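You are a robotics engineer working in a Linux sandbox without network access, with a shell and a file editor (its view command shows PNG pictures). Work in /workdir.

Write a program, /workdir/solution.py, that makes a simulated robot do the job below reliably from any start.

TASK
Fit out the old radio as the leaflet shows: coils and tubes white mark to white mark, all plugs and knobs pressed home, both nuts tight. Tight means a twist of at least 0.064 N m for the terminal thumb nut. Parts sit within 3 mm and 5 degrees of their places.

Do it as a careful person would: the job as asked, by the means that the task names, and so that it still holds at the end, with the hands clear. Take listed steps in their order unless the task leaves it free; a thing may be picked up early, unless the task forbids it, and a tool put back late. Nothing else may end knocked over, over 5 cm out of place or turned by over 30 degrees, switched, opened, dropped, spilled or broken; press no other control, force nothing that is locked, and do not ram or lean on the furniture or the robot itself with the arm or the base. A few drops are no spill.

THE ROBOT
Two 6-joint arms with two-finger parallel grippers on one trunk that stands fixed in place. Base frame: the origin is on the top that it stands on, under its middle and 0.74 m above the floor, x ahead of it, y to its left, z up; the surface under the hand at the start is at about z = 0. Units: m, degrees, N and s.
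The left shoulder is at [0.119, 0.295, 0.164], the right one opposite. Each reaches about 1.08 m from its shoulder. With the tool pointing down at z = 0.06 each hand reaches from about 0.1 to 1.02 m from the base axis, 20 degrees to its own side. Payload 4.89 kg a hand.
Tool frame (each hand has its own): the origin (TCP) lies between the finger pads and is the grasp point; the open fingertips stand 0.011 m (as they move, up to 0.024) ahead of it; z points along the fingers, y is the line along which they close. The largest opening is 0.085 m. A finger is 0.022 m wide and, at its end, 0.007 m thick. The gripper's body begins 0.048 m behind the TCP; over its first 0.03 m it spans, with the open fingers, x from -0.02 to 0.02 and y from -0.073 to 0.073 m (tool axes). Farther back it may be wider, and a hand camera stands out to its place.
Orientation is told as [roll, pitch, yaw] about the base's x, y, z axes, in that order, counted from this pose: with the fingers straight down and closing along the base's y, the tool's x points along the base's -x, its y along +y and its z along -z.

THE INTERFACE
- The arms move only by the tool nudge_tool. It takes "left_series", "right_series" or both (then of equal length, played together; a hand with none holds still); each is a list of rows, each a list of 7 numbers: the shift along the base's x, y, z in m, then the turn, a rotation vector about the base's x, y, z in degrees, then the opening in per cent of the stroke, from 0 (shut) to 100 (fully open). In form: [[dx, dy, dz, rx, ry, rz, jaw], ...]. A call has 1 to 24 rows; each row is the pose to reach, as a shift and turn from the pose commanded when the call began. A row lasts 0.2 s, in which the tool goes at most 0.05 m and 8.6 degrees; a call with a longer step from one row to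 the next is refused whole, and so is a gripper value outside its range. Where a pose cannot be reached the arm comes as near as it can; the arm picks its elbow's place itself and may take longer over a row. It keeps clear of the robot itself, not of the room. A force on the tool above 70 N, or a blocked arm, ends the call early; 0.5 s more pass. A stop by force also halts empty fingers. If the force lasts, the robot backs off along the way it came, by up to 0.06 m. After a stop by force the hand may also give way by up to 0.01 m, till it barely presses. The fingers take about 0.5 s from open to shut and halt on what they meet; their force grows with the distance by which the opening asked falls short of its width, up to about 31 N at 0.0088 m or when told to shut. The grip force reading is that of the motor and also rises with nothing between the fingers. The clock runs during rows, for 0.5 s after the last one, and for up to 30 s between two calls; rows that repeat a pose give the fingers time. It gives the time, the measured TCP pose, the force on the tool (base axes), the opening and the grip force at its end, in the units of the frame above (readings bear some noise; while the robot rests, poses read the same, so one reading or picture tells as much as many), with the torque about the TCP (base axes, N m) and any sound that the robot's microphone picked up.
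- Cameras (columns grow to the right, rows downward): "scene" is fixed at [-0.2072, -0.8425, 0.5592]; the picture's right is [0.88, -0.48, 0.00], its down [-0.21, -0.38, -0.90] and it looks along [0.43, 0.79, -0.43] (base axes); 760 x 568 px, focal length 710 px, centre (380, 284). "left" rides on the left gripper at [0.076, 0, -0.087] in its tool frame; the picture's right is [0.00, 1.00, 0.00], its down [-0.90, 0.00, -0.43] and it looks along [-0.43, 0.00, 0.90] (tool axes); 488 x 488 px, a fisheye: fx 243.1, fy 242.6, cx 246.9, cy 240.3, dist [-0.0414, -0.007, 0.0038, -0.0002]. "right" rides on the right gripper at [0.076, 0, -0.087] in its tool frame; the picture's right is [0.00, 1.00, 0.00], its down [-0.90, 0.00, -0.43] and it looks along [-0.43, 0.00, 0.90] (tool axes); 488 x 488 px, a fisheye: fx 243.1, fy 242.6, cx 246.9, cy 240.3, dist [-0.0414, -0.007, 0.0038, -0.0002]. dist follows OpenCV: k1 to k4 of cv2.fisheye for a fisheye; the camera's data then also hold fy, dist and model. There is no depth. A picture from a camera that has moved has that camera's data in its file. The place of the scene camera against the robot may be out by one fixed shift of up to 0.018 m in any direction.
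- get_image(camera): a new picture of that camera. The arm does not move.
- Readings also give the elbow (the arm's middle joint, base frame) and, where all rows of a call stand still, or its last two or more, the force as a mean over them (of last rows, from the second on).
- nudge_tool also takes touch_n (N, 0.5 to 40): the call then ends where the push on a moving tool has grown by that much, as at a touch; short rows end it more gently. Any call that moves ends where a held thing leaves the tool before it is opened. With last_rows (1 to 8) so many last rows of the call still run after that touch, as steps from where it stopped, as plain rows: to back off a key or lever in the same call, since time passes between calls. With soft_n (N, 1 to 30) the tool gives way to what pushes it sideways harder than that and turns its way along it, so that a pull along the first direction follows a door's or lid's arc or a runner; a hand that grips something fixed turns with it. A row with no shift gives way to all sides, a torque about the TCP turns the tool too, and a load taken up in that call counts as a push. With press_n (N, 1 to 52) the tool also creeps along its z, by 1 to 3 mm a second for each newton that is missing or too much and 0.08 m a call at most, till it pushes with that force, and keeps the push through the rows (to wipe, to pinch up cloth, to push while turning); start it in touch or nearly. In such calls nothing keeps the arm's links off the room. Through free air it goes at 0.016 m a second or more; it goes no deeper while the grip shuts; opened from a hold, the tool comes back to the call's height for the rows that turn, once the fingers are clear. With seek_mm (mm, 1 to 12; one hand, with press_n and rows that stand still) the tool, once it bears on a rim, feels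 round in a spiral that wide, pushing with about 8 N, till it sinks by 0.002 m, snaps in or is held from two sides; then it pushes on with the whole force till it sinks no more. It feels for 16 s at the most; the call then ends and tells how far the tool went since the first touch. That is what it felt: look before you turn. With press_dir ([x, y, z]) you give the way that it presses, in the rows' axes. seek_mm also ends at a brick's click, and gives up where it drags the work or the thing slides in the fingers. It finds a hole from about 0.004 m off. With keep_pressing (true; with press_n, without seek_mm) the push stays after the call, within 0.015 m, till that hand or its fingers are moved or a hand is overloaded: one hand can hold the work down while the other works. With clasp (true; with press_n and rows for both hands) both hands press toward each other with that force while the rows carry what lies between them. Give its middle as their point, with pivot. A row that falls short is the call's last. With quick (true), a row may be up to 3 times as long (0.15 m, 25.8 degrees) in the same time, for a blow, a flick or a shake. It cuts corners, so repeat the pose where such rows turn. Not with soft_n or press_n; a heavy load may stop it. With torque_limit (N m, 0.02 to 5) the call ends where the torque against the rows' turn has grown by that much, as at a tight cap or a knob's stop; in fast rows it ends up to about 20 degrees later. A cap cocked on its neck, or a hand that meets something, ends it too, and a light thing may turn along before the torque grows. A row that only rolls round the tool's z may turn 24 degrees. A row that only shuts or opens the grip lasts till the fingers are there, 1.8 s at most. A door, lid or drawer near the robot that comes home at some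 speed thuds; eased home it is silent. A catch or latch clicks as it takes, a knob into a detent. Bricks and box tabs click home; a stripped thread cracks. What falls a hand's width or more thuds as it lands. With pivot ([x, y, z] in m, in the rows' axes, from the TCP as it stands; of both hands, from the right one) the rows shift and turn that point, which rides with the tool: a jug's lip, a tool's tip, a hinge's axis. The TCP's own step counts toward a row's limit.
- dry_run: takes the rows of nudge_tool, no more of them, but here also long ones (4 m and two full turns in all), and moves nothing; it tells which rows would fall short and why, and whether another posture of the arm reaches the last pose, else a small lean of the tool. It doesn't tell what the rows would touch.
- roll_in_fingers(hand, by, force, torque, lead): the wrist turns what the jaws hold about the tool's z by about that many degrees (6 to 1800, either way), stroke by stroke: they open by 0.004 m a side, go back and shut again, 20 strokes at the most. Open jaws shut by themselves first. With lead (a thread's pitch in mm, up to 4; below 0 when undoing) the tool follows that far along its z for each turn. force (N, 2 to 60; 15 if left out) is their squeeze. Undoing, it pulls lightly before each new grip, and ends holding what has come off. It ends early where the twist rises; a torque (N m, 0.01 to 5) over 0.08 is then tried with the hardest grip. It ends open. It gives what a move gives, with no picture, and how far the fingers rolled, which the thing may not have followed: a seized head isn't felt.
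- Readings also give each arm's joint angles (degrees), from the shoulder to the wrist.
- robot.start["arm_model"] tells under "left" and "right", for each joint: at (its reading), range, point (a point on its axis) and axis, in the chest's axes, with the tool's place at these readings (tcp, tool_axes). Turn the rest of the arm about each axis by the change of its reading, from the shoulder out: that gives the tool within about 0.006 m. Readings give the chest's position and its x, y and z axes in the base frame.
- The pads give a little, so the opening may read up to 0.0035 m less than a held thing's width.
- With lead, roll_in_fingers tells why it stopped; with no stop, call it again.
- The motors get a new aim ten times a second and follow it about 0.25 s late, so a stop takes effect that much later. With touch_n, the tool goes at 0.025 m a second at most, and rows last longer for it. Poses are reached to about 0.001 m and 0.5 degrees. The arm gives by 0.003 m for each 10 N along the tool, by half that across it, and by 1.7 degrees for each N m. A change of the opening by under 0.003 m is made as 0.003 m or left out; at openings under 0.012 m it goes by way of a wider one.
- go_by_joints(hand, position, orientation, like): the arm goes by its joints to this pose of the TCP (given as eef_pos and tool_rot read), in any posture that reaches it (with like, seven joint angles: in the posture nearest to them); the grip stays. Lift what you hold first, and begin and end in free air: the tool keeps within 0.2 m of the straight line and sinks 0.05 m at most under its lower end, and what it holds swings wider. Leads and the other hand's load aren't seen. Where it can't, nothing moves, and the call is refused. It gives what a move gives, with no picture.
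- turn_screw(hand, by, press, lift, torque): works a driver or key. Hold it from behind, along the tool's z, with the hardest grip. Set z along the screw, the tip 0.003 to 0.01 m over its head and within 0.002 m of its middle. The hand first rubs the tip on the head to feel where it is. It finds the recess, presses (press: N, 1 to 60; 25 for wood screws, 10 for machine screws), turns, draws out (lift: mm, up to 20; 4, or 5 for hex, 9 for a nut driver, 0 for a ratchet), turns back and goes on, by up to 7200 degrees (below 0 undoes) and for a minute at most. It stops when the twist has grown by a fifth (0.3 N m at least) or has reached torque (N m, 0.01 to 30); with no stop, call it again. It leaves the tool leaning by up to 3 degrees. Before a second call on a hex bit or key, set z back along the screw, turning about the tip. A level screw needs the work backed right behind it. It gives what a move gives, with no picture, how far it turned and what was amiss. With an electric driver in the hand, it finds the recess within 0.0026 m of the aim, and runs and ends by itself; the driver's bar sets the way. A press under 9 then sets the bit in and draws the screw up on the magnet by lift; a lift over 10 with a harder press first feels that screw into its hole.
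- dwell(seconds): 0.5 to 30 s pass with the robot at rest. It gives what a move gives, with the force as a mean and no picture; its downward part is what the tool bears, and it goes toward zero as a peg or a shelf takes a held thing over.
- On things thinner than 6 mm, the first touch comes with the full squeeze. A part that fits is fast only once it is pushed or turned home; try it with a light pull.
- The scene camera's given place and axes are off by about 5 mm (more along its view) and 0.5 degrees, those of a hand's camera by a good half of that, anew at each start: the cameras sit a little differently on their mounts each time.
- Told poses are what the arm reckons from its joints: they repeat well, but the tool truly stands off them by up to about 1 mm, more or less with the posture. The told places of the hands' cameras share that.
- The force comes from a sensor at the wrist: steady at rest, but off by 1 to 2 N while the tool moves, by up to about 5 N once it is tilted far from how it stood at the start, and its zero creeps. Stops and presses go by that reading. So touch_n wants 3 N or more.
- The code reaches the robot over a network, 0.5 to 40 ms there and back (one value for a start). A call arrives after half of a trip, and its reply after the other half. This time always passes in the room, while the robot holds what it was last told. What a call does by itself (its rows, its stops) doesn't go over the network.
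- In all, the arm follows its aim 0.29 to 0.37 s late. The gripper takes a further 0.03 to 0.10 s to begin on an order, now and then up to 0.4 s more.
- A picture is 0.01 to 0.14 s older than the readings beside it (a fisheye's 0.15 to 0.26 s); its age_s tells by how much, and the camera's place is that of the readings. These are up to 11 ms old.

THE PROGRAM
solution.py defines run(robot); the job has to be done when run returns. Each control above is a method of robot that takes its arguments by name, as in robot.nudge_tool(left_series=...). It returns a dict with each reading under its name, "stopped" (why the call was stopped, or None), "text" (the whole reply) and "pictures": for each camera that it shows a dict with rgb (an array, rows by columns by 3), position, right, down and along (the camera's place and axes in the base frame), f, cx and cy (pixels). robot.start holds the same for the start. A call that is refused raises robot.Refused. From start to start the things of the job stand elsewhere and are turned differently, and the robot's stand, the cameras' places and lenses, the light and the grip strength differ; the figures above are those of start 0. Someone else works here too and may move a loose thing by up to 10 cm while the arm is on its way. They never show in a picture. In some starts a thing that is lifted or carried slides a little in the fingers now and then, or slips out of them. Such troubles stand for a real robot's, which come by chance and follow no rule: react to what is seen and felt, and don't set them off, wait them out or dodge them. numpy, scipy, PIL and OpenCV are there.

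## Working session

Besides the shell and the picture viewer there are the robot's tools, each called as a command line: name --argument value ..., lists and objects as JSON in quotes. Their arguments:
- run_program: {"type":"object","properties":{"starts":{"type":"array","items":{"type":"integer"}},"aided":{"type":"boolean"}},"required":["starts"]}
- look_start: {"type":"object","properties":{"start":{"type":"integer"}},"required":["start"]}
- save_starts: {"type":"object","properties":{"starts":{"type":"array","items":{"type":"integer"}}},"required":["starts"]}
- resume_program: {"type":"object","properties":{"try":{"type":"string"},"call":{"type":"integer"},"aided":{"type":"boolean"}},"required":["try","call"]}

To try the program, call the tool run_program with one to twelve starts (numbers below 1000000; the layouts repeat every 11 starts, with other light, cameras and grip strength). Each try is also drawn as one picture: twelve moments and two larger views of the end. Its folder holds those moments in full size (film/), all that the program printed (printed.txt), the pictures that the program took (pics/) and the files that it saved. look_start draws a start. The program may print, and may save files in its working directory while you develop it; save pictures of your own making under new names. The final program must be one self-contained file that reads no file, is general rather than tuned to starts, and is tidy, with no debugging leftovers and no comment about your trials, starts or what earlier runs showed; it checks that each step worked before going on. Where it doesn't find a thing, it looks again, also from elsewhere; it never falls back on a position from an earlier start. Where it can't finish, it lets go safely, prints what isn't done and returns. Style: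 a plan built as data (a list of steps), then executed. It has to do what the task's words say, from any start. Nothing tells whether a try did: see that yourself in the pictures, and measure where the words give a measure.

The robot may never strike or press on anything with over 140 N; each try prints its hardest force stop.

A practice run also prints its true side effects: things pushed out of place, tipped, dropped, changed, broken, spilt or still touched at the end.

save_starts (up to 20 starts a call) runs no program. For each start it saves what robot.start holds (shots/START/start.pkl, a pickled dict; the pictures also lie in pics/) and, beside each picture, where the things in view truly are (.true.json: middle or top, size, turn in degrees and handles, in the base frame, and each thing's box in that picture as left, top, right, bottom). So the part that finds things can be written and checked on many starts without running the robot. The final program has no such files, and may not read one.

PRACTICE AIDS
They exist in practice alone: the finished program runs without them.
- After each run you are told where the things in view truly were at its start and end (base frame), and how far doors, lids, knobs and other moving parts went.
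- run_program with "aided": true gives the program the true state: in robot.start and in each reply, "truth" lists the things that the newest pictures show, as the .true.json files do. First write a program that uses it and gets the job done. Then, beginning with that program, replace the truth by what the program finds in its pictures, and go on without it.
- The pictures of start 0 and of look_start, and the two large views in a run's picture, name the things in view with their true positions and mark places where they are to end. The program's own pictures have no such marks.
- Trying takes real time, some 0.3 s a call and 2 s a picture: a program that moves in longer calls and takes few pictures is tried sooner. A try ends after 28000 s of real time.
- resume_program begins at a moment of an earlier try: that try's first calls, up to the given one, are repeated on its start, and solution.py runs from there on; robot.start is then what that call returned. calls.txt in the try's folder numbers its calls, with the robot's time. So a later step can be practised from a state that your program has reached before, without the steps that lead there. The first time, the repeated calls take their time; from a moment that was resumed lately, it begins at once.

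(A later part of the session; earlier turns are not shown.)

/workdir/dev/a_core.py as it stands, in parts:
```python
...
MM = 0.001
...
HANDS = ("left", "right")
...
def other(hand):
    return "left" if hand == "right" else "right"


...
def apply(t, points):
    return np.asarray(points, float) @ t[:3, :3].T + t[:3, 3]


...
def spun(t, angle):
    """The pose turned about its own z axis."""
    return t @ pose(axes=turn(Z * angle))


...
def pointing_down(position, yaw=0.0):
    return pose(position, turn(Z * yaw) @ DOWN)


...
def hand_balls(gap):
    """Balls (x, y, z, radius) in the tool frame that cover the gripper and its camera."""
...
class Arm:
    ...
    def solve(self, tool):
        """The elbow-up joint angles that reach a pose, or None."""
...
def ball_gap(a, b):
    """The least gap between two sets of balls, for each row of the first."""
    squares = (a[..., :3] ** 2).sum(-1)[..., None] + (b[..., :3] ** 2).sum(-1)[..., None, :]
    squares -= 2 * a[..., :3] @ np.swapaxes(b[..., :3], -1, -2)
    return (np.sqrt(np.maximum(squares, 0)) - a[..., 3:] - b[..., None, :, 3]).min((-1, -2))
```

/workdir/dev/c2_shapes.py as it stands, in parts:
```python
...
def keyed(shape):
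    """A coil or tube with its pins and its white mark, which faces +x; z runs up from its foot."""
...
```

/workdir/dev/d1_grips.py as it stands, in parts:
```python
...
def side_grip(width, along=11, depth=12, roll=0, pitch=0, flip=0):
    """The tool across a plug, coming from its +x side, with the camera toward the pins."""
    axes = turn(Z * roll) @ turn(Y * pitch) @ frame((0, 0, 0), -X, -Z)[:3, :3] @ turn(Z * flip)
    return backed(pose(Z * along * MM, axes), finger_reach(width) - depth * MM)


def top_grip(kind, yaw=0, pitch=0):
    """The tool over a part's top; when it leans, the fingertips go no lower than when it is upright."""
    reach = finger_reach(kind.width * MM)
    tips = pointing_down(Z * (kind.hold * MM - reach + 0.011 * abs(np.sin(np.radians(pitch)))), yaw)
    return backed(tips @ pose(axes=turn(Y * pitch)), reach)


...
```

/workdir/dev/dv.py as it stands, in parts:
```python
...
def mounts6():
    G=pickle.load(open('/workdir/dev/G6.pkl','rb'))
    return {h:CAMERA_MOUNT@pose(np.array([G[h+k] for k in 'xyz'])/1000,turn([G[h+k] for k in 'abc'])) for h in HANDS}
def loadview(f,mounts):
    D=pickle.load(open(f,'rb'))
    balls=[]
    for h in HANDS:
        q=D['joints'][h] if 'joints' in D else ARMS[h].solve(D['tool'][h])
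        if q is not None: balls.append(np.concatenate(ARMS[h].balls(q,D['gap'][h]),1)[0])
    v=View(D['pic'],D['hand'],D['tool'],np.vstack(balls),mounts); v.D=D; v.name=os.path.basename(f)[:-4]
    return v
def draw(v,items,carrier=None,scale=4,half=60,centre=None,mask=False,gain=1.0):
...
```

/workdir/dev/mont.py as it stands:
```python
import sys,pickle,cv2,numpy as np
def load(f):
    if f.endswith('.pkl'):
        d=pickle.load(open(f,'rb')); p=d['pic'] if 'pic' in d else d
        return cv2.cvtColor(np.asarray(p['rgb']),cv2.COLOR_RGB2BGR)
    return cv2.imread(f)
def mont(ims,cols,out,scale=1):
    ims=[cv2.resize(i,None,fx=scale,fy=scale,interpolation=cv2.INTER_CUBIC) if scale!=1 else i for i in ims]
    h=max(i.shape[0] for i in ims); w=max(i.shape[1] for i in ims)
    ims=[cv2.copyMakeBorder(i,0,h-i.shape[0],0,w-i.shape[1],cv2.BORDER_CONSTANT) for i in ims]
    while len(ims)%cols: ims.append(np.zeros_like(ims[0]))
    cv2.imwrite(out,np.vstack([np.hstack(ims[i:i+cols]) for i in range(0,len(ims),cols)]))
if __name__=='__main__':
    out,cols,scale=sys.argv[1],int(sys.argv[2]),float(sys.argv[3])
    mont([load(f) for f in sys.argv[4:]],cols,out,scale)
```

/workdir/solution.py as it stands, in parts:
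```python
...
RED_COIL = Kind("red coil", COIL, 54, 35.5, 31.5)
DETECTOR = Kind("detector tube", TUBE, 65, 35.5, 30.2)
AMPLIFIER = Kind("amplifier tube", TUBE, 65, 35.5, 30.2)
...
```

View /workdir/pics/m1.png

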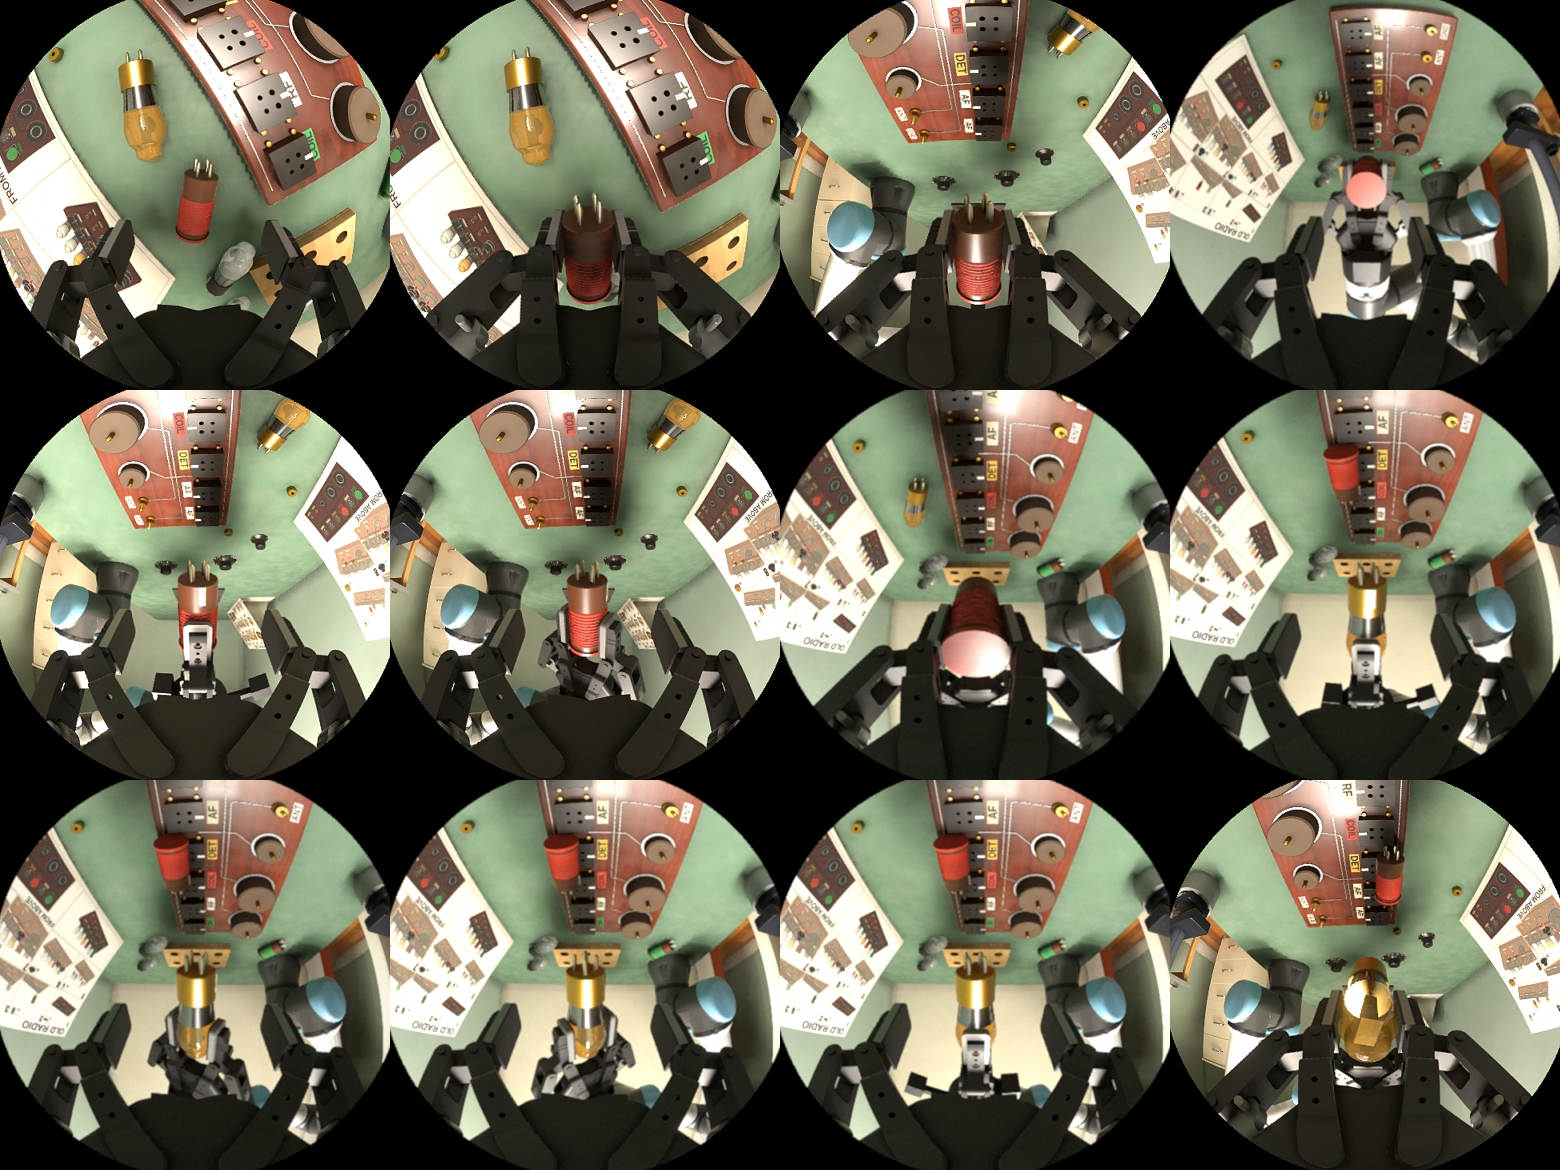

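```bash
cd /workdir/dev; cat > t6.py <<'E'
from dv import *
m=mounts6(); ims=[]
for tag,kind in (('red',RED_COIL),('det',DETECTOR)):
    T=pickle.load(open(f'in_{tag}.pkl','rb'))
    print(T)
    for n in ('spin0','spin1','spin2','spin3','heldB'):
        v=loadview(f'/workdir/runs/006_start6/{tag}_{n}.pkl',m)
        B=other(v.hand) if 'spin' in n else v.hand
        ims.append(draw(v,[(keyed(kind.shape),T)],carrier=B,scale=3,half=60))
mont(ims,5,'/workdir/pics/m1.png')
E
python3 t6.py; cat ../runs/006_start6/printed.txt | cut -c1-220 | head -60
```

```text
[[ 0.2236 -0.9747 -0.0016 -0.    ]
 [-0.9746 -0.2236 -0.0099  0.0004]
 [ 0.0093  0.0038 -0.9999  0.0519]
 [ 0.      0.      0.      1.    ]]
[[ 0.2502 -0.9682 -0.005   0.0007]
 [-0.9682 -0.2502  0.0009  0.0005]
 [-0.0022  0.0047 -1.      0.0654]
 [ 0.      0.      0.      1.    ]]
down left t 6.9 pos [0.4216, 0.1586, 0.0261] rot [0.2, 0.1, 62.2] F [0.2, 0.5, 1.0] T [-0.08, 0.04, 0.01] gap 0.0462 0.0 err [-0.6  0.4 -0.4] 0.3 
grip left t 8.5 pos [0.4216, 0.1586, 0.0262] rot [0.1, 0.1, 62.2] F [0.1, 0.3, 0.9] T [-0.05, 0.02, 0.02] gap 0.0316 30.2 err [-0.6  0.4 -0.3] 0.24 
lift left t 9.8 pos [0.4214, 0.1586, 0.0866] rot [0.1, 0.1, 62.2] F [-0.7, 0.2, -0.3] T [-0.05, -0.1, 0.0] gap 0.0316 30.4 err [-0.8  0.4  0.1] 0.24 
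at handover left t 17.2 pos [0.3297, 0.0004, 0.1998] rot [0.0, -45.2, -90.2] F [-0.5, -1.3, -1.7] T [-0.01, -0.08, 0.06] gap 0.0313 30.0 err [-0.3  0.4 -0.2] 0.28 
spacing [0.00853057]
None
B in right t 26.7 pos [0.3296, -0.0344, 0.2224] rot [-0.2, -42.9, 90.1] F [0.2, -1.0, 1.2] T [-0.04, 0.06, 0.01] gap 0.0561 0.2 err [-0.4  0.6 -0.5] 0.18 
 left t 26.7 pos [0.33, 0.0005, 0.1997] rot [0.0, -45.2, -90.1] F [-0.1, -1.1, -1.5] T [-0.01, -0.03, 0.02] gap 0.0313 30.9 err [ 0.   0.5 -0.3] 0.22 
B grip right t 28.3 pos [0.3305, -0.0347, 0.2223] rot [-0.3, -43.0, 90.1] F [1.1, -0.8, 1.4] T [-0.08, 0.01, -0.06] gap 0.0354 30.0 err [ 0.5  0.3 -0.6] 0.24 
 left t 28.3 pos [0.3298, 0.0005, 0.1996] rot [0.0, -45.2, -90.2] F [-1.4, -1.0, -1.8] T [0.04, -0.05, 0.0] gap 0.0313 30.3 err [-0.2  0.5 -0.4] 0.28 
A open right t 30.8 pos [0.3303, -0.0346, 0.2221] rot [-0.3, -42.9, 90.1] F [0.0, -0.7, 1.3] T [-0.1, 0.03, -0.02] gap 0.0354 29.5 err [ 0.3  0.4 -0.8] 0.26 
spin 0 [  16.53451079  -15.37957296  135.95771818  135.4388403    49.17572901
 -157.90841109] [0.03750324]
spin 60 [ 16.53451079 -15.37957296 135.95771818 135.4388403   49.17572901
 -97.90841109] [0.03382804]
spin 120 [ 16.53451079 -15.37957296 135.95771818 135.4388403   49.17572901
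 -37.90841109] [0.03429603]
spin 180 [ 16.53451079 -15.37957296 135.95771818 135.4388403   49.17572901
  22.09158891] [0.03750324]
above right t 66.4 pos [0.3393, 0.0564, 0.163] rot [0.0, 0.1, -88.0] F [-0.1, 0.1, -0.5] T [-0.03, -0.02, 0.01] gap 0.0354 29.4 err [ 0.1  0.2 -0.1] 0.18 
near right t 68.5 pos [0.3394, 0.0567, 0.1109] rot [0.0, 0.1, -88.0] F [-0.3, -0.1, 0.4] T [0.0, -0.04, 0.0] gap 0.0354 29.8 err [ 0.2  0.5 -0.2] 0.18 
16.0 15.7 right t 70.2 pos [0.3393, 0.0568, 0.1088] rot [0.0, 0.1, -88.0] F [0.0, 0.1, 0.3] T [-0.03, 0.01, -0.01] gap 0.0354 30.1 err [ 0.1  0.6 -0.3] 0.18 
14.5 14.3 right t 71.9 pos [0.3393, 0.0567, 0.1074] rot [0.0, 0.1, -88.0] F [-0.4, 0.1, 0.1] T [-0.04, -0.04, -0.01] gap 0.0354 29.5 err [ 0.1  0.5 -0.2] 0.18 
13.0 13.5 right t 73.6 pos [0.3395, 0.0569, 0.1066] rot [0.0, 0.1, -88.0] F [-0.5, 0.0, 2.7] T [-0.04, -0.04, 0.01] gap 0.0354 29.4 err [0.3 0.7 0.5] 0.18 
11.5 13.4 right t 75.3 pos [0.3396, 0.0569, 0.1065] rot [0.0, 0.1, -88.0] F [-0.6, -0.7, 5.7] T [-0.06, 0.05, 0.01] gap 0.0354 29.3 err [0.4 0.7 1.9] 0.18 
10.0 13.4 right t 77.0 pos [0.3396, 0.057, 0.1065] rot [-0.1, 0.1, -88.0] F [-0.8, -0.9, 7.9] T [-0.07, 0.1, 0.0] gap 0.0354 29.5 err [0.4 0.8 3.4] 0.21 
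8.5 13.4 right t 78.7 pos [0.3398, 0.0571, 0.1065] rot [-0.1, 0.0, -88.0] F [-1.9, -1.6, 13.1] T [-0.14, 0.1, 0.0] gap 0.0354 29.6 err [0.6 0.9 4.9] 0.18 
7.0 13.4 right t 80.4 pos [0.3398, 0.0572, 0.1065] rot [-0.2, 0.0, -88.0] F [-2.2, -2.3, 15.8] T [-0.17, 0.16, 0.02] gap 0.0354 29.5 err [0.6 1.  6.4] 0.25 
5.5 13.3 right t 82.1 pos [0.34, 0.0573, 0.1064] rot [-0.2, 0.1, -87.9] F [-3.0, -3.3, 20.7] T [-0.19, 0.2, 0.02] gap 0.0354 29.5 err [0.8 1.1 7.8] 0.23 
4.0 13.3 right t 83.8 pos [0.3398, 0.0572, 0.1064] rot [0.0, 0.2, -88.0] F [-1.4, -0.9, 22.0] T [-0.15, 0.23, 0.0] gap 0.0354 29.8 err [0.6 1.  9.3] 0.25 
2.5 13.2 right t 85.5 pos [0.3399, 0.0571, 0.1063] rot [0.1, 0.3, -88.0] F [-3.6, -2.5, 26.6] T [-0.08, 0.17, -0.01] gap 0.0354 29.4 err [ 0.7  0.9 10.7] 0.35 
1.0 13.0 right t 87.1 pos [0.34, 0.0574, 0.1061] rot [0.3, 0.4, -88.0] F [-2.8, -2.8, 28.8] T [-0.04, 0.02, 0.01] gap 0.0354 29.4 err [ 0.8  1.2 12. ] 0.52 
-0.5 12.2 right t 88.8 pos [0.3402, 0.0575, 0.1053] rot [0.4, 0.5, -88.0] F [-3.3, -2.7, 30.5] T [-0.01, 0.02, 0.0] gap 0.0354 29.3 err [ 1.   1.3 12.7] 0.66 
-2.0 11.1 right t 90.5 pos [0.3403, 0.0577, 0.1042] rot [0.4, 0.5, -87.9] F [-3.7, -2.3, 30.5] T [-0.02, -0.04, 0.0] gap 0.0354 29.7 err [ 1.1  1.5 13.1] 0.64 
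-3.5 7.8 right t 93.0 pos [0.3404, 0.0581, 0.1009] rot [0.2, 0.3, -88.0] F [-2.7, -1.5, 26.5] T [0.02, -0.02, 0.0] gap 0.0323 30.3 err [ 1.2  1.9 11.3] 0.39 
-5.0 7.7 right t 94.7 pos [0.3404, 0.0579, 0.1008] rot [0.2, 0.4, -87.9] F [-4.5, -0.9, 30.9] T [0.06, -0.04, 0.01] gap 0.0323 30.0 err [ 1.2  1.7 12.7] 0.45 
-6.5 7.7 right t 96.3 pos [0.3405, 0.0582, 0.1008] rot [0.2, 0.2, -88.0] F [-4.3, -3.2, 33.6] T [0.0, 0.02, 0.0] gap 0.0326 29.9 err [ 1.3  2.  14.2] 0.32 
-8.0 6.0 right t 98.0 pos [0.3404, 0.0581, 0.0991] rot [0.3, 0.2, -87.9] F [-2.0, -2.8, 33.2] T [-0.07, -0.02, 0.01] gap 0.0323 30.6 err [ 1.2  1.9 14. ] 0.36 
-9.5 5.3 right t 99.7 pos [0.3404, 0.0583, 0.0984] rot [0.2, 0.2, -88.0] F [-4.5, -3.1, 34.1] T [-0.07, 0.05, 0.01] gap 0.0323 30.3 err [ 1.2  2.1 14.8] 0.32 
-11.0 0.8 right t 101.4 pos [0.3404, 0.0582, 0.0939] rot [0.1, 0.3, -88.0] F [-1.0, 0.5, 28.0] T [-0.02, 0.14, 0.0] gap 0.0313 26.5 err [ 1.2  2.  11.8] 0.35 
time_s: 101.4
left_eef_pos: [0.3542, 0.2027, 0.3894]
left_tool_rot: [0.0, 0.0, -92.6]
left_force: [-0.6, -0.2, -0.6]
left_mean force: [-0.71, -0.35, -0.74]
left_wrist_torque: [0.0, -0.08, 0.0]
left_finger_gap: 0.0847
left_grip_force: 0.0
left_joint angles: [15.0, -20.0, 0.0, 100.1, 80.0, 90.0, -77.6]
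left_elbow: [-0.0818, 0.451, 0.563]
right_eef_pos: [0.3404, 0.0582, 0.0939]
right_tool_rot: [0.1, 0.3, -88.0]
right_force: [-1.0, 0.5, 28.0]
right_mean force: [-1.62, 0.21, 29.97]
right_wrist_torque: [-0.02, 0.14, 0.0]
right_finger_gap: 0.0313
right_grip_force: 26.5
right_joint angles: [45.5, 16.8, 0.0, 110.0, 127.1, 89.8, 133.5]
right_elbow: [0.1409, -0.3269, 0.5711]
right joints allow a turn about the tool's z of: [40.0, -300.0]
```

View /workdir/pics/m1.png

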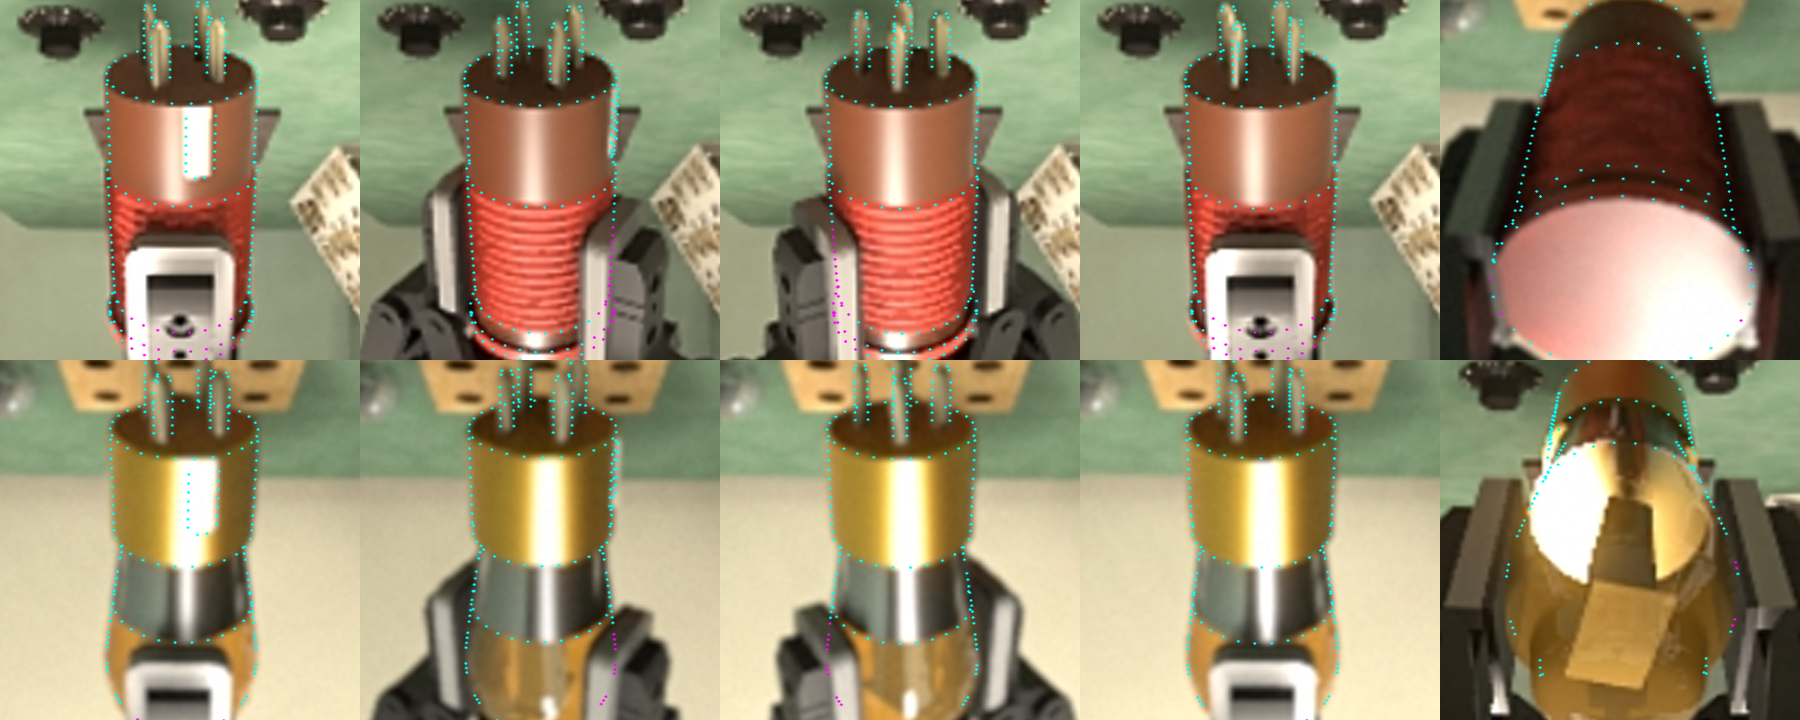

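```bash
cd /workdir; df -h . | tail -1; du -sh runs; ls runs/008_start6/pics | head -8; cut -c1-200 runs/007_start6/printed.txt | grep -v '^    {}' | sed -e 's/rot \[[^]]*\]//' -e 's/pos \[[^]]*\]//' | head -60; grep -A1 -E 'rolled|nut touch' runs/008_start6/printed.txt | cut -c1-420
```

```text
/dev/vda        252G  1.9G   80G   3% /
487M	runs
000_left.json
000_left.png
000_right.json
000_right.png
000_scene.json
000_scene.png
002_right.json
002_right.png
['stopped', 'text', 'time_s', 'left_eef_pos', 'left_tool_rot', 'left_force', 'left_mean force', 'left_wrist_torque', 'left_finger_gap', 'left_grip_force', 'left_joint angles', 'left_elbow', 'right_eef
radio [-0.02  0.1  -0.04] -0.04679421321371774 0.45956016167803904
touch (2.5, 0, 0) d=[ 0.4 -2.5 13.5] right t 69.6   F [0.0, -0.1, 0.8] T [0.01, -0.01, 0.0] gap 0.0354 30.4 err [0. 0. 0.] 0.0 stopped in row 7 (right
    {'stopped': "stopped in row 7 (right hand): the force on the tool changed by as much as was asked; the commanded pose now lies on the row's line, as far along as the tool got", 'stopped in row 7 (
out d=[ 0.3 -2.7 16.8] right t 70.4   F [0.1, 0.1, -0.1] T [-0.02, 0.02, -0.01] gap 0.0354 29.8 err [ 0.2 -0.3 -0.2] 0.18 
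touch (0, 0, 9) d=[-0.2  0.5 13.7] right t 73.4   F [-0.4, -0.3, 0.8] T [0.03, -0.03, 0.01] gap 0.0354 29.8 err [0. 0. 0.] 0.0 stopped in row 7 (righ
    {'stopped': "stopped in row 7 (right hand): the force on the tool changed by as much as was asked; the commanded pose now lies on the row's line, as far along as the tool got", 'stopped in row 7 (
out d=[ 0.2 -0.6 16.5] right t 74.2   F [-0.2, 0.1, -0.2] T [-0.04, 0.0, -0.02] gap 0.0354 29.6 err [ 0.2 -0.7 -0.5] 0.46 
touch (0, 1.5, 0) d=[ 0.9 -0.  12. ] right t 77.3   F [-1.3, 0.4, 1.1] T [-0.01, 0.06, 0.0] gap 0.0354 29.6 err [0. 0. 0.] 0.0 stopped in row 8 (righ
    {'stopped': "stopped in row 8 (right hand): the force on the tool changed by as much as was asked; the commanded pose now lies on the row's line, as far along as the tool got", 'stopped in row 8 (
out d=[ 2.3  0.5 16.6] right t 78.4   F [-0.4, -0.1, -0.2] T [0.0, -0.05, -0.02] gap 0.0354 29.9 err [ 0.8  0.4 -0.4] 0.26 
touch (0, 0, 5) d=[-0.  -0.4 12.4] right t 81.3   F [-0.3, 0.0, 0.5] T [-0.06, -0.01, -0.04] gap 0.0354 29.5 err [0. 0. 0.] 0.0 stopped in row 8 (righ
    {'stopped': "stopped in row 8 (right hand): the force on the tool changed by as much as was asked; the commanded pose now lies on the row's line, as far along as the tool got", 'stopped in row 8 (
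out d=[ 0.3 -0.3 17.1] right t 82.3   F [-0.1, 0.1, -0.2] T [-0.04, -0.01, -0.02] gap 0.0354 29.9 err [ 0.3 -0.4  0.1] 0.27 
touch (-1, 0, 0) d=[ 0.7  1.7 13.6] right t 85.1   F [-0.2, -0.1, 0.6] T [0.0, -0.02, -0.01] gap 0.0354 29.4 err [0. 0. 0.] 0.0 stopped in row 7 (right h
    {'stopped': "stopped in row 7 (right hand): the force on the tool changed by as much as was asked; the commanded pose now lies on the row's line, as far along as the tool got", 'stopped in row 7 (
out d=[-0.1  0.5 16.6] right t 85.9   F [0.0, 0.3, -0.2] T [-0.05, 0.01, -0.01] gap 0.0354 29.2 err [-0.1 -0.5 -0.4] 0.24 
touch (0, 0, 0) d=[ 0.1 -0.5 12. ] right t 89.0   F [-0.9, 0.3, 0.4] T [-0.16, -0.04, -0.01] gap 0.0354 29.8 err [0. 0. 0.] 0.0 stopped in row 8 (righ
    {'stopped': "stopped in row 8 (right hand): the force on the tool changed by as much as was asked; the commanded pose now lies on the row's line, as far along as the tool got", 'stopped in row 8 (
10.0 d=[ 0.1 -0.4 11.9] right t 89.8   F [-1.1, -0.8, 5.3] T [-0.03, 0.02, -0.1] gap 0.0354 29.9 err [ 0.1 -0.4  1.9] 0.21 
8.0 d=[ 0.2 -0.3 11.9] right t 90.7   F [-1.3, -1.8, 10.5] T [-0.08, 0.1, -0.14] gap 0.0354 30.2 err [ 0.2 -0.3  3.9] 0.21 
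6.0 d=[ 0.3 -0.1 11.5] right t 91.5   F [-2.2, -1.9, 14.4] T [-0.21, 0.13, -0.13] gap 0.0354 29.7 err [ 0.3 -0.1  5.5] 0.18 
4.0 d=[ 0.3  0.2 10.1] right t 92.5   F [-1.3, -2.2, 14.5] T [-0.17, -0.02, -0.13] gap 0.0354 29.7 err [0.3 0.2 6.1] 0.13 
2.0 d=[0.6 0.6 7.1] right t 93.4   F [-2.0, -2.4, 13.9] T [-0.1, 0.14, -0.25] gap 0.0354 29.8 err [0.6 0.6 5.1] 0.39 
0.0 d=[0.5 0.7 7. ] right t 94.2   F [-1.2, -3.0, 17.1] T [-0.15, 0.11, -0.25] gap 0.0354 29.8 err [0.5 0.7 7. ] 0.5 
-2.0 d=[0.1 0.9 6.3] right t 95.1   F [-1.8, -2.7, 20.0] T [-0.16, 0.08, -0.25] gap 0.0354 29.2 err [0.1 0.9 8.3] 0.42 
-4.0 d=[0.2 0.7 5.4] right t 95.9   F [-2.3, -1.6, 21.8] T [-0.1, 0.06, -0.27] gap 0.0354 29.4 err [0.2 0.7 9.4] 0.36 
-6.0 d=[-0.   0.4  0.3] right t 96.8   F [-2.3, -2.1, 17.7] T [-0.04, 0.09, -0.3] gap 0.0354 30.0 err [-0.   0.4  6.3] 0.51 
    {'heard': 'snap'}
-8.0 d=[-0.   0.5  0.3] right t 97.6   F [-1.9, -4.5, 18.7] T [-0.03, 0.04, -0.31] gap 0.0354 29.5 err [-0.   0.5  8.3] 0.51 
-10.0 d=[0.1 0.5 0.3] right t 98.5   F [-2.9, -5.5, 23.7] T [-0.08, 0.06, -0.3] gap 0.0354 29.8 err [ 0.1  0.5 10.3] 0.51 
-12.0 d=[0.2 0.4 0.1] right t 99.3   F [-4.3, -6.0, 28.6] T [-0.05, 0.07, -0.22] gap 0.0354 29.5 err [ 0.2  0.4 12.1] 0.53 
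-14.0 d=[ 0.5  0.5 -0.8] right t 100.2   F [-4.7, -4.1, 30.4] T [-0.06, 0.02, -0.11] gap 0.0354 29.6 err [ 0.5  0.5 13.2] 0.55 
open d=[ 0.5  0.5 -0.7] right t 102.7   F [-0.4, 0.1, 0.4] T [-0.02, -0.05, 0.0] gap 0.05 0.2 err [0.  0.  0.1] 0.1 
[{'name': 'breadboard radio', 'centre': [0.288, 0.026, 0.033], 'size': [0.36, 0.176, 0.066], 'yaw': -88.0, 'tilt': 0, 'foot_top_z': [0.0, 0.066]}, {'name': 'red radio coil', 'centre': [0.339, 0.056, 0
top d=[ 0.1 -0.1  1.2] right t 109.8   F [0.0, -0.2, 1.1] T [0.03, -0.02, -0.02] gap 0.0 21.6 err [0. 0. 0.] 0.0 stopped in row 13 (right hand): the 
    {'stopped': "stopped in row 13 (right hand): the force on the tool changed by as much as was asked; the commanded pose now lies on the row's line, as far along as the tool got", 'stopped in row 13
pressed d=[0.5 0.3 0.9] right t 111.6   F [-2.7, -4.1, 29.7] T [-0.13, 0.05, -0.02] gap 0.0 21.1 err [0. 0. 0.] 0.0 
time_s: 111.6
left_eef_pos: [0.3542, 0.2029, 0.3893]
left_tool_rot: [0.0, 0.0, -92.6]
left_force: [-0.7, -0.3, -0.5]
left_mean force: [-0.59, -0.26, -0.67]
left_wrist_torque: [0.02, -0.1, -0.01]
left_finger_gap: 0.0847
left_grip_force: 0.0
left_joint angles: [15.0, -20.0, 0.0, 100.0, 80.0, 90.0, -77.6]
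left_elbow: [-0.0819, 0.4512, 0.5629]
right_eef_pos: [0.3398, 0.0565, 0.1314]
right_tool_rot: [-0.3, -0.4, -75.0]
right_force: [-2.7, -4.1, 29.7]
right_mean force: [-3.18, -4.89, 28.08]
right_wrist_torque: [-0.13, 0.05, -0.02]
right_finger_gap: 0.0
right_grip_force: 21.1
right_joint angles: [45.6, 14.0, 0.0, 107.1, 120.6, 90.1, 120.6]
right_elbow: [0.127, -0.3422, 0.576]
right joints allow a turn about the tool's z of: [50.0, -290.0]
chest position: [0.0, -0.0, 0.1639]
chest axes: [[1.0, 0.0, 0.0004], [0.0, 1.0, 0.0001], [-0.0004, -0.0001, 1.0]]
nut touch d=[-0.2  0.5  7.5] None right t 83.4 pos [0.2433, -0.0748, 0.0702] rot [-0.2, -0.1, 0.3] F [1.1, -0.1, -0.4] T [-0.08, 0.07, 0.01] gap 0.018 30.8 err [0. 0. 0.] 0.0 stopped in row 12 (right hand): the force on the t
rolled d=[ 1.  -0.1  7.1] None right t 110.5 pos [0.2445, -0.0754, 0.0698] rot [-0.1, 0.1, -0.1] F [-0.2, 0.0, 0.0] T [-0.02, -0.02, -0.02] gap 0.0279 0.2 err [ 1.2 -0.6 -0.4] 0.46 
    {'fingers rolled': 360.0, 'strokes': 4}
[{'name': 'breadboard radio', 'centre': [0.288, 0.026, 0.033], 'size': [0.36, 0.176, 0.066], 'yaw': -88.0, 'tilt': 0, 'foot_top_z': [0.0, 0.066]}, {'name': 'terminal thumb nut', 'centre': [0.486, -0.06, 0.006], 'size': [0.018, 0.018, 0.011], 'yaw': 106.0, 'tilt': 0, 'foot_top_z': [0.0, 0.011]}, {'name': 'terminal thumb nut', 'centre': [0.244, -0.075, 0.047], 'size': [0.018, 0.018, 0.011], 'yaw': 68.0, 'tilt': 0, 'foo
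--
rolled d=[0.7 0.1 5.3] None right t 159.7 pos [0.2442, -0.0752, 0.068] rot [-0.6, 0.6, -0.1] F [-0.1, -0.7, -0.3] T [0.08, 0.0, -0.03] gap 0.0258 0.2 err [-0.3  0.2 -1.8] 0.71 
    {'fingers rolled': 720.0, 'strokes': 6}
[{'name': 'breadboard radio', 'centre': [0.288, 0.026, 0.033], 'size': [0.36, 0.176, 0.066], 'yaw': -88.0, 'tilt': 0, 'foot_top_z': [0.0, 0.066]}, {'name': 'terminal thumb nut', 'centre': [0.486, -0.06, 0.006], 'size': [0.018, 0.018, 0.011], 'yaw': 106.0, 'tilt': 0, 'foot_top_z': [0.0, 0.011]}, {'name': 'terminal thumb nut', 'centre': [0.244, -0.075, 0.045], 'size': [0.018, 0.018, 0.011], 'yaw': 68.0, 'tilt': 0, 'foo
--
rolled d=[0.9 0.2 2.5] None right t 208.5 pos [0.2444, -0.0751, 0.0652] rot [-0.8, 0.7, -0.9] F [-0.4, 0.1, -0.1] T [-0.02, -0.06, -0.01] gap 0.0258 0.1 err [ 0.2  0.1 -2.8] 0.83 
    {'fingers rolled': 721.0, 'strokes': 6}
[{'name': 'breadboard radio', 'centre': [0.288, 0.026, 0.033], 'size': [0.36, 0.176, 0.066], 'yaw': -88.0, 'tilt': 0, 'foot_top_z': [0.0, 0.066]}, {'name': 'terminal thumb nut', 'centre': [0.486, -0.06, 0.006], 'size': [0.018, 0.018, 0.011], 'yaw': 106.0, 'tilt': 0, 'foot_top_z': [0.0, 0.011]}, {'name': 'terminal thumb nut', 'centre': [0.244, -0.075, 0.044], 'size': [0.018, 0.018, 0.011], 'yaw': 67.0, 'tilt': 0, 'foo
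```

```bash
cd /workdir; sed -n 60,72p runs/007_start6/printed.txt | cut -c1-600; grep -E 'in hand|fit' runs/008_start6/printed.txt; grep -v '^\[' runs/008_start6/printed.txt | sed -e 's/rot \[[^]]*\]//' -e 's/pos \[[^]]*\]//' | cut -c1-150 | sed -n 5,40p; cd dev; python3 - <<'E'
from dv import *
D=pickle.load(open('/workdir/runs/007_start6/after2.pkl','rb')); print(D['tool']['right'][:3,3])
for h in HANDS:
    a=ARMS[h]; T=pointing_down((0.35,0,0.2),0); print(h,a.solve(T),a.solve(spun(T,30)))
# hand-hand spacing at the handover
for kind in (RED_COIL,AMPLIFIER):
  for along,w in ((11,kind.base),(5,kind.base),(-13,14.5)):
    row=[]
    for flip in (0,180):
      for pitch in (0,20,-20,40):
        A=side_grip(w*MM,along,12,0,pitch,flip); a=hand_balls(w*MM); a[:,:3]=apply(A,a[:,:3]); s=[]
        for yaw in (0,90):
            g=[]
            for gap in (0.056,0.0355):
                B=top_grip(kind,yaw); b=hand_balls(gap); b[:,:3]=apply(B,b[:,:3]); g.append(ball_gap(a,b))
            s.append(round(min(g)*1000))
        row.append(f'f{flip}p{pitch}:{s}')
    print(kind.name,along,*row)
E
```

```text
left_tool_rot: [0.0, 0.0, -92.6]
left_force: [-0.7, -0.3, -0.5]
left_mean force: [-0.59, -0.26, -0.67]
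left_wrist_torque: [0.02, -0.1, -0.01]
left_finger_gap: 0.0847
left_grip_force: 0.0
left_joint angles: [15.0, -20.0, 0.0, 100.0, 80.0, 90.0, -77.6]
left_elbow: [-0.0819, 0.4512, 0.5629]
right_eef_pos: [0.3398, 0.0565, 0.1314]
right_tool_rot: [-0.3, -0.4, -75.0]
right_force: [-2.7, -4.1, 29.7]
right_mean force: [-3.18, -4.89, 28.08]
right_wrist_torque: [-0.13, 0.05, -0.02]
dial fit [ 0.55235516 -0.51705981  0.01191746] 0.47653022614252893
in hand [-0.48  0.06 -0.21] 0.5696671322552005
knob fit [-0.06208955 -1.26703703 -0.03466338] 0.5769953745590234
in hand [ 0.09 -0.02 -0.03] 0.6305857222489668
nut fit [ 0.70125596  0.05726292 -0.018591  ] 0.8200993469895503
in hand [ 1.02 -0.02  0.01] 0.603929714660446
radio [-0.08  0.45 -0.38] 0.02389383429057649 0.6345079924533943
touch (3, 0) d=[ 0.2 -2.7 15.2] None right t 15.5   F [-0.2, 0.0, 0.8] T [-0.02, -0.04, 0.0] gap 0.0337 30.3 err [0. 0. 0.] 0.0 stopped in row 6 (righ
out d=[ 0.2 -2.8 18.2] None right t 16.4   F [-0.1, 0.3, -0.4] T [-0.05, -0.01, -0.02] gap 0.0337 30.6 err [0.1 0.2 0.2] 0.17 
touch (0, 2) d=[ 1.2  0.  13.2] None right t 19.3   F [-0.6, -0.3, -0.3] T [0.02, -0.07, 0.0] gap 0.0337 30.4 err [0. 0. 0.] 0.0 stopped in row 8 (rig
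out d=[ 3.1  0.4 18.1] None right t 20.4   F [-0.5, 0.1, -0.8] T [-0.03, -0.07, -0.03] gap 0.0337 30.4 err [1.1 0.4 0.1] 0.57 
touch (-1.2, 0) d=[ 1.1  0.3 12.5] None right t 23.4   F [-0.9, -0.2, -0.4] T [-0.02, -0.12, -0.01] gap 0.0337 30.3 err [0. 0. 0.] 0.0 stopped in row 
out d=[-0.1  2.1 18.2] None right t 24.4   F [-0.5, 0.0, -0.8] T [-0.01, -0.07, -0.04] gap 0.0337 31.1 err [-0.1  0.9  0.2] 0.46 
touch (0, 0) d=[ 0.5  0.5 12.7] None right t 27.6   F [0.0, -0.5, -0.8] T [-0.1, -0.09, -0.02] gap 0.0337 30.2 err [0. 0. 0.] 0.0 stopped in row 9 (ri
10.7 d=[ 0.3  0.1 12.2] None right t 28.4   F [2.5, -0.9, 0.5] T [-0.1, -0.09, -0.01] gap 0.0337 30.2 err [0.3 0.1 1.5] 0.32 
8.7 d=[ 0.4 -0.2  9.4] None right t 29.3   F [3.9, -2.0, 0.7] T [-0.07, -0.07, 0.01] gap 0.0337 30.6 err [ 0.4 -0.2  0.7] 0.42 
6.7 d=[0.3 0.2 8. ] None right t 30.1   F [3.7, -4.4, 1.5] T [-0.11, -0.11, 0.0] gap 0.0337 30.9 err [0.3 0.2 1.3] 0.24 
4.7 d=[ 0.3 -0.3  5.6] None right t 31.0   F [3.1, -1.6, 0.9] T [-0.04, -0.17, 0.0] gap 0.0337 30.7 err [ 0.3 -0.3  0.9] 0.42 
2.7 d=[0.1 0.1 4.4] None right t 31.8   F [3.6, -3.4, 1.3] T [-0.15, -0.16, 0.02] gap 0.0337 30.0 err [0.1 0.1 1.7] 0.24 
0.7 d=[-0.  0.  4.] None right t 32.7   F [2.6, -1.8, 6.1] T [-0.14, -0.14, 0.0] gap 0.0337 30.7 err [-0.   0.   3.3] 0.33 
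-1.3 d=[-0.   0.   3.9] None right t 33.5   F [2.4, -2.2, 9.3] T [-0.2, -0.11, -0.02] gap 0.0337 30.6 err [-0.   0.   5.2] 0.33 
-3.3 d=[-0.1  0.   3.6] None right t 34.4   F [1.8, -3.6, 14.2] T [-0.17, -0.05, -0.01] gap 0.0337 30.9 err [-0.1  0.   6.9] 0.33 
-5.3 d=[-0.1  0.1  3.4] None right t 35.2   F [0.9, -5.0, 19.0] T [-0.17, -0.03, -0.04] gap 0.0337 30.8 err [-0.1  0.1  8.7] 0.46 
-7.3 d=[-0.   0.2  1.4] None right t 36.1   F [0.5, -5.5, 19.5] T [-0.14, -0.06, -0.12] gap 0.0333 30.6 err [-0.   0.2  8.7] 0.51 
-9.3 d=[ 0.4 -0.2 -0.9] snap right t 36.9   F [1.2, -6.3, 20.3] T [-0.15, -0.02, -0.08] gap 0.0333 29.6 err [ 0.4 -0.2  8.4] 0.46 
wall 97.34749221801758 sim 41.3
knob fit [-0.06208955 -1.26703703 -0.03466338] 0.5769953745590234
down right t 47.5   F [0.0, -0.1, 0.3] T [0.0, 0.01, 0.0] gap 0.0401 0.1 err [-1.   0.4  0.7] 0.45 
grip right t 49.2   F [-0.3, -0.2, 0.5] T [0.01, -0.05, -0.02] gap 0.0241 31.0 err [-1.   0.4  0.8] 0.45 
in hand [ 0.09 -0.02 -0.03] 0.6305857222489668
radio [-0.26 -0.96  0.41] 0.059014560541663354 0.618248082585302
touch (0, 0) d=[-0.2 -0.1 13.7] None right t 56.9   F [0.2, -0.4, 0.9] T [-0.02, 0.05, 0.01] gap 0.0241 31.2 err [0. 0. 0.] 0.0 stopped in row 8 (righ
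11.7 d=[-0.3  0.3 11.7] None right t 57.7   F [-0.4, 0.2, 0.2] T [-0.04, -0.06, 0.0] gap 0.0241 30.7 err [-0.3  0.3  0. ] 0.33 
9.7 d=[-0.3  0.3  9.6] None right t 58.5   F [0.1, -0.2, 0.0] T [-0.02, 0.02, -0.01] gap 0.0241 31.0 err [-0.3  0.3 -0.1] 0.33 
7.7 d=[-0.4  0.1  7.2] None right t 59.4   F [0.0, -0.1, 0.5] T [-0.01, 0.0, -0.01] gap 0.0241 30.6 err [-0.4  0.1 -0.5] 0.33 
5.7 d=[-0.2  0.4  6.1] None right t 60.2   F [-0.1, 0.1, 0.3] T [-0.03, 0.01, 0.01] gap 0.0241 30.9 err [-0.2  0.4  0.4] 0.33 
3.7 d=[-0.2  0.1  4.7] None right t 61.1   F [-0.3, -0.3, 2.4] T [0.0, 0.01, 0.0] gap 0.0241 30.9 err [-0.2  0.1  1. ] 0.33 
1.7 d=[-0.2  0.1  4.6] None right t 61.9   F [-1.3, -2.1, 8.5] T [0.01, 0.08, 0.0] gap 0.0241 30.7 err [-0.2  0.1  2.9] 0.32 
-0.3 d=[-0.2  0.1  4.5] None right t 62.8   F [-2.0, -2.6, 11.8] T [-0.01, 0.06, 0.0] gap 0.0241 31.2 err [-0.2  0.1  4.8] 0.32 
-2.3 d=[-0.1  0.1  4.4] None right t 63.6   F [-2.7, -3.9, 17.0] T [-0.05, 0.1, -0.01] gap 0.0241 31.1 err [-0.1  0.1  6.7] 0.33 
-4.3 d=[-0.2 -0.   3.2] snap right t 64.5   F [-4.2, -5.6, 19.8] T [-0.09, 0.04, 0.0] gap 0.0241 30.9 err [-0.2 -0.   7.5] 0.41 
wall 154.50280737876892 sim 68.3
[0.3381 0.0563 0.1558]
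left [ 40.1698   3.857  108.0156 111.8726  90.      40.1698] [ 40.1698   3.857  108.0156 111.8726  90.      10.1698]
right [ 40.1698   3.857  108.0156 111.8726  90.      40.1698] [ 40.1698   3.857  108.0156 111.8726  90.      70.1698]
red coil 11 f0p0:[9, 12] f0p20:[7, 17] f0p-20:[4, 4] f0p40:[5, 19] f180p0:[9, 12] f180p20:[7, 17] f180p-20:[4, -15] f180p40:[5, 19]
red coil 5 f0p0:[15, 17] f0p20:[13, 21] f0p-20:[8, 7] f0p40:[11, 22] f180p0:[15, 17] f180p20:[13, 21] f180p-20:[8, -15] f180p40:[11, 22]
red coil -13 f0p0:[32, 30] f0p20:[32, 34] f0p-20:[23, 18] f0p40:[31, 35] f180p0:[32, 30] f180p20:[32, 34] f180p-20:[23, -6] f180p40:[31, 35]
amplifier tube 11 f0p0:[20, 21] f0p20:[18, 24] f0p-20:[12, 10] f0p40:[16, 26] f180p0:[20, 21] f180p20:[18, 24] f180p-20:[12, -13] f180p40:[16, 26]
amplifier tube 5 f0p0:[26, 26] f0p20:[23, 29] f0p-20:[17, 15] f0p40:[22, 30] f180p0:[26, 26] f180p20:[23, 29] f180p-20:[17, -11] f180p40:[22, 30]
amplifier tube -13 f0p0:[42, 40] f0p20:[42, 44] f0p-20:[33, 28] f0p40:[41, 44] f180p0:[42, 35] f180p20:[42, 44] f180p-20:[33, -6] f180p40:[41, 44]
```

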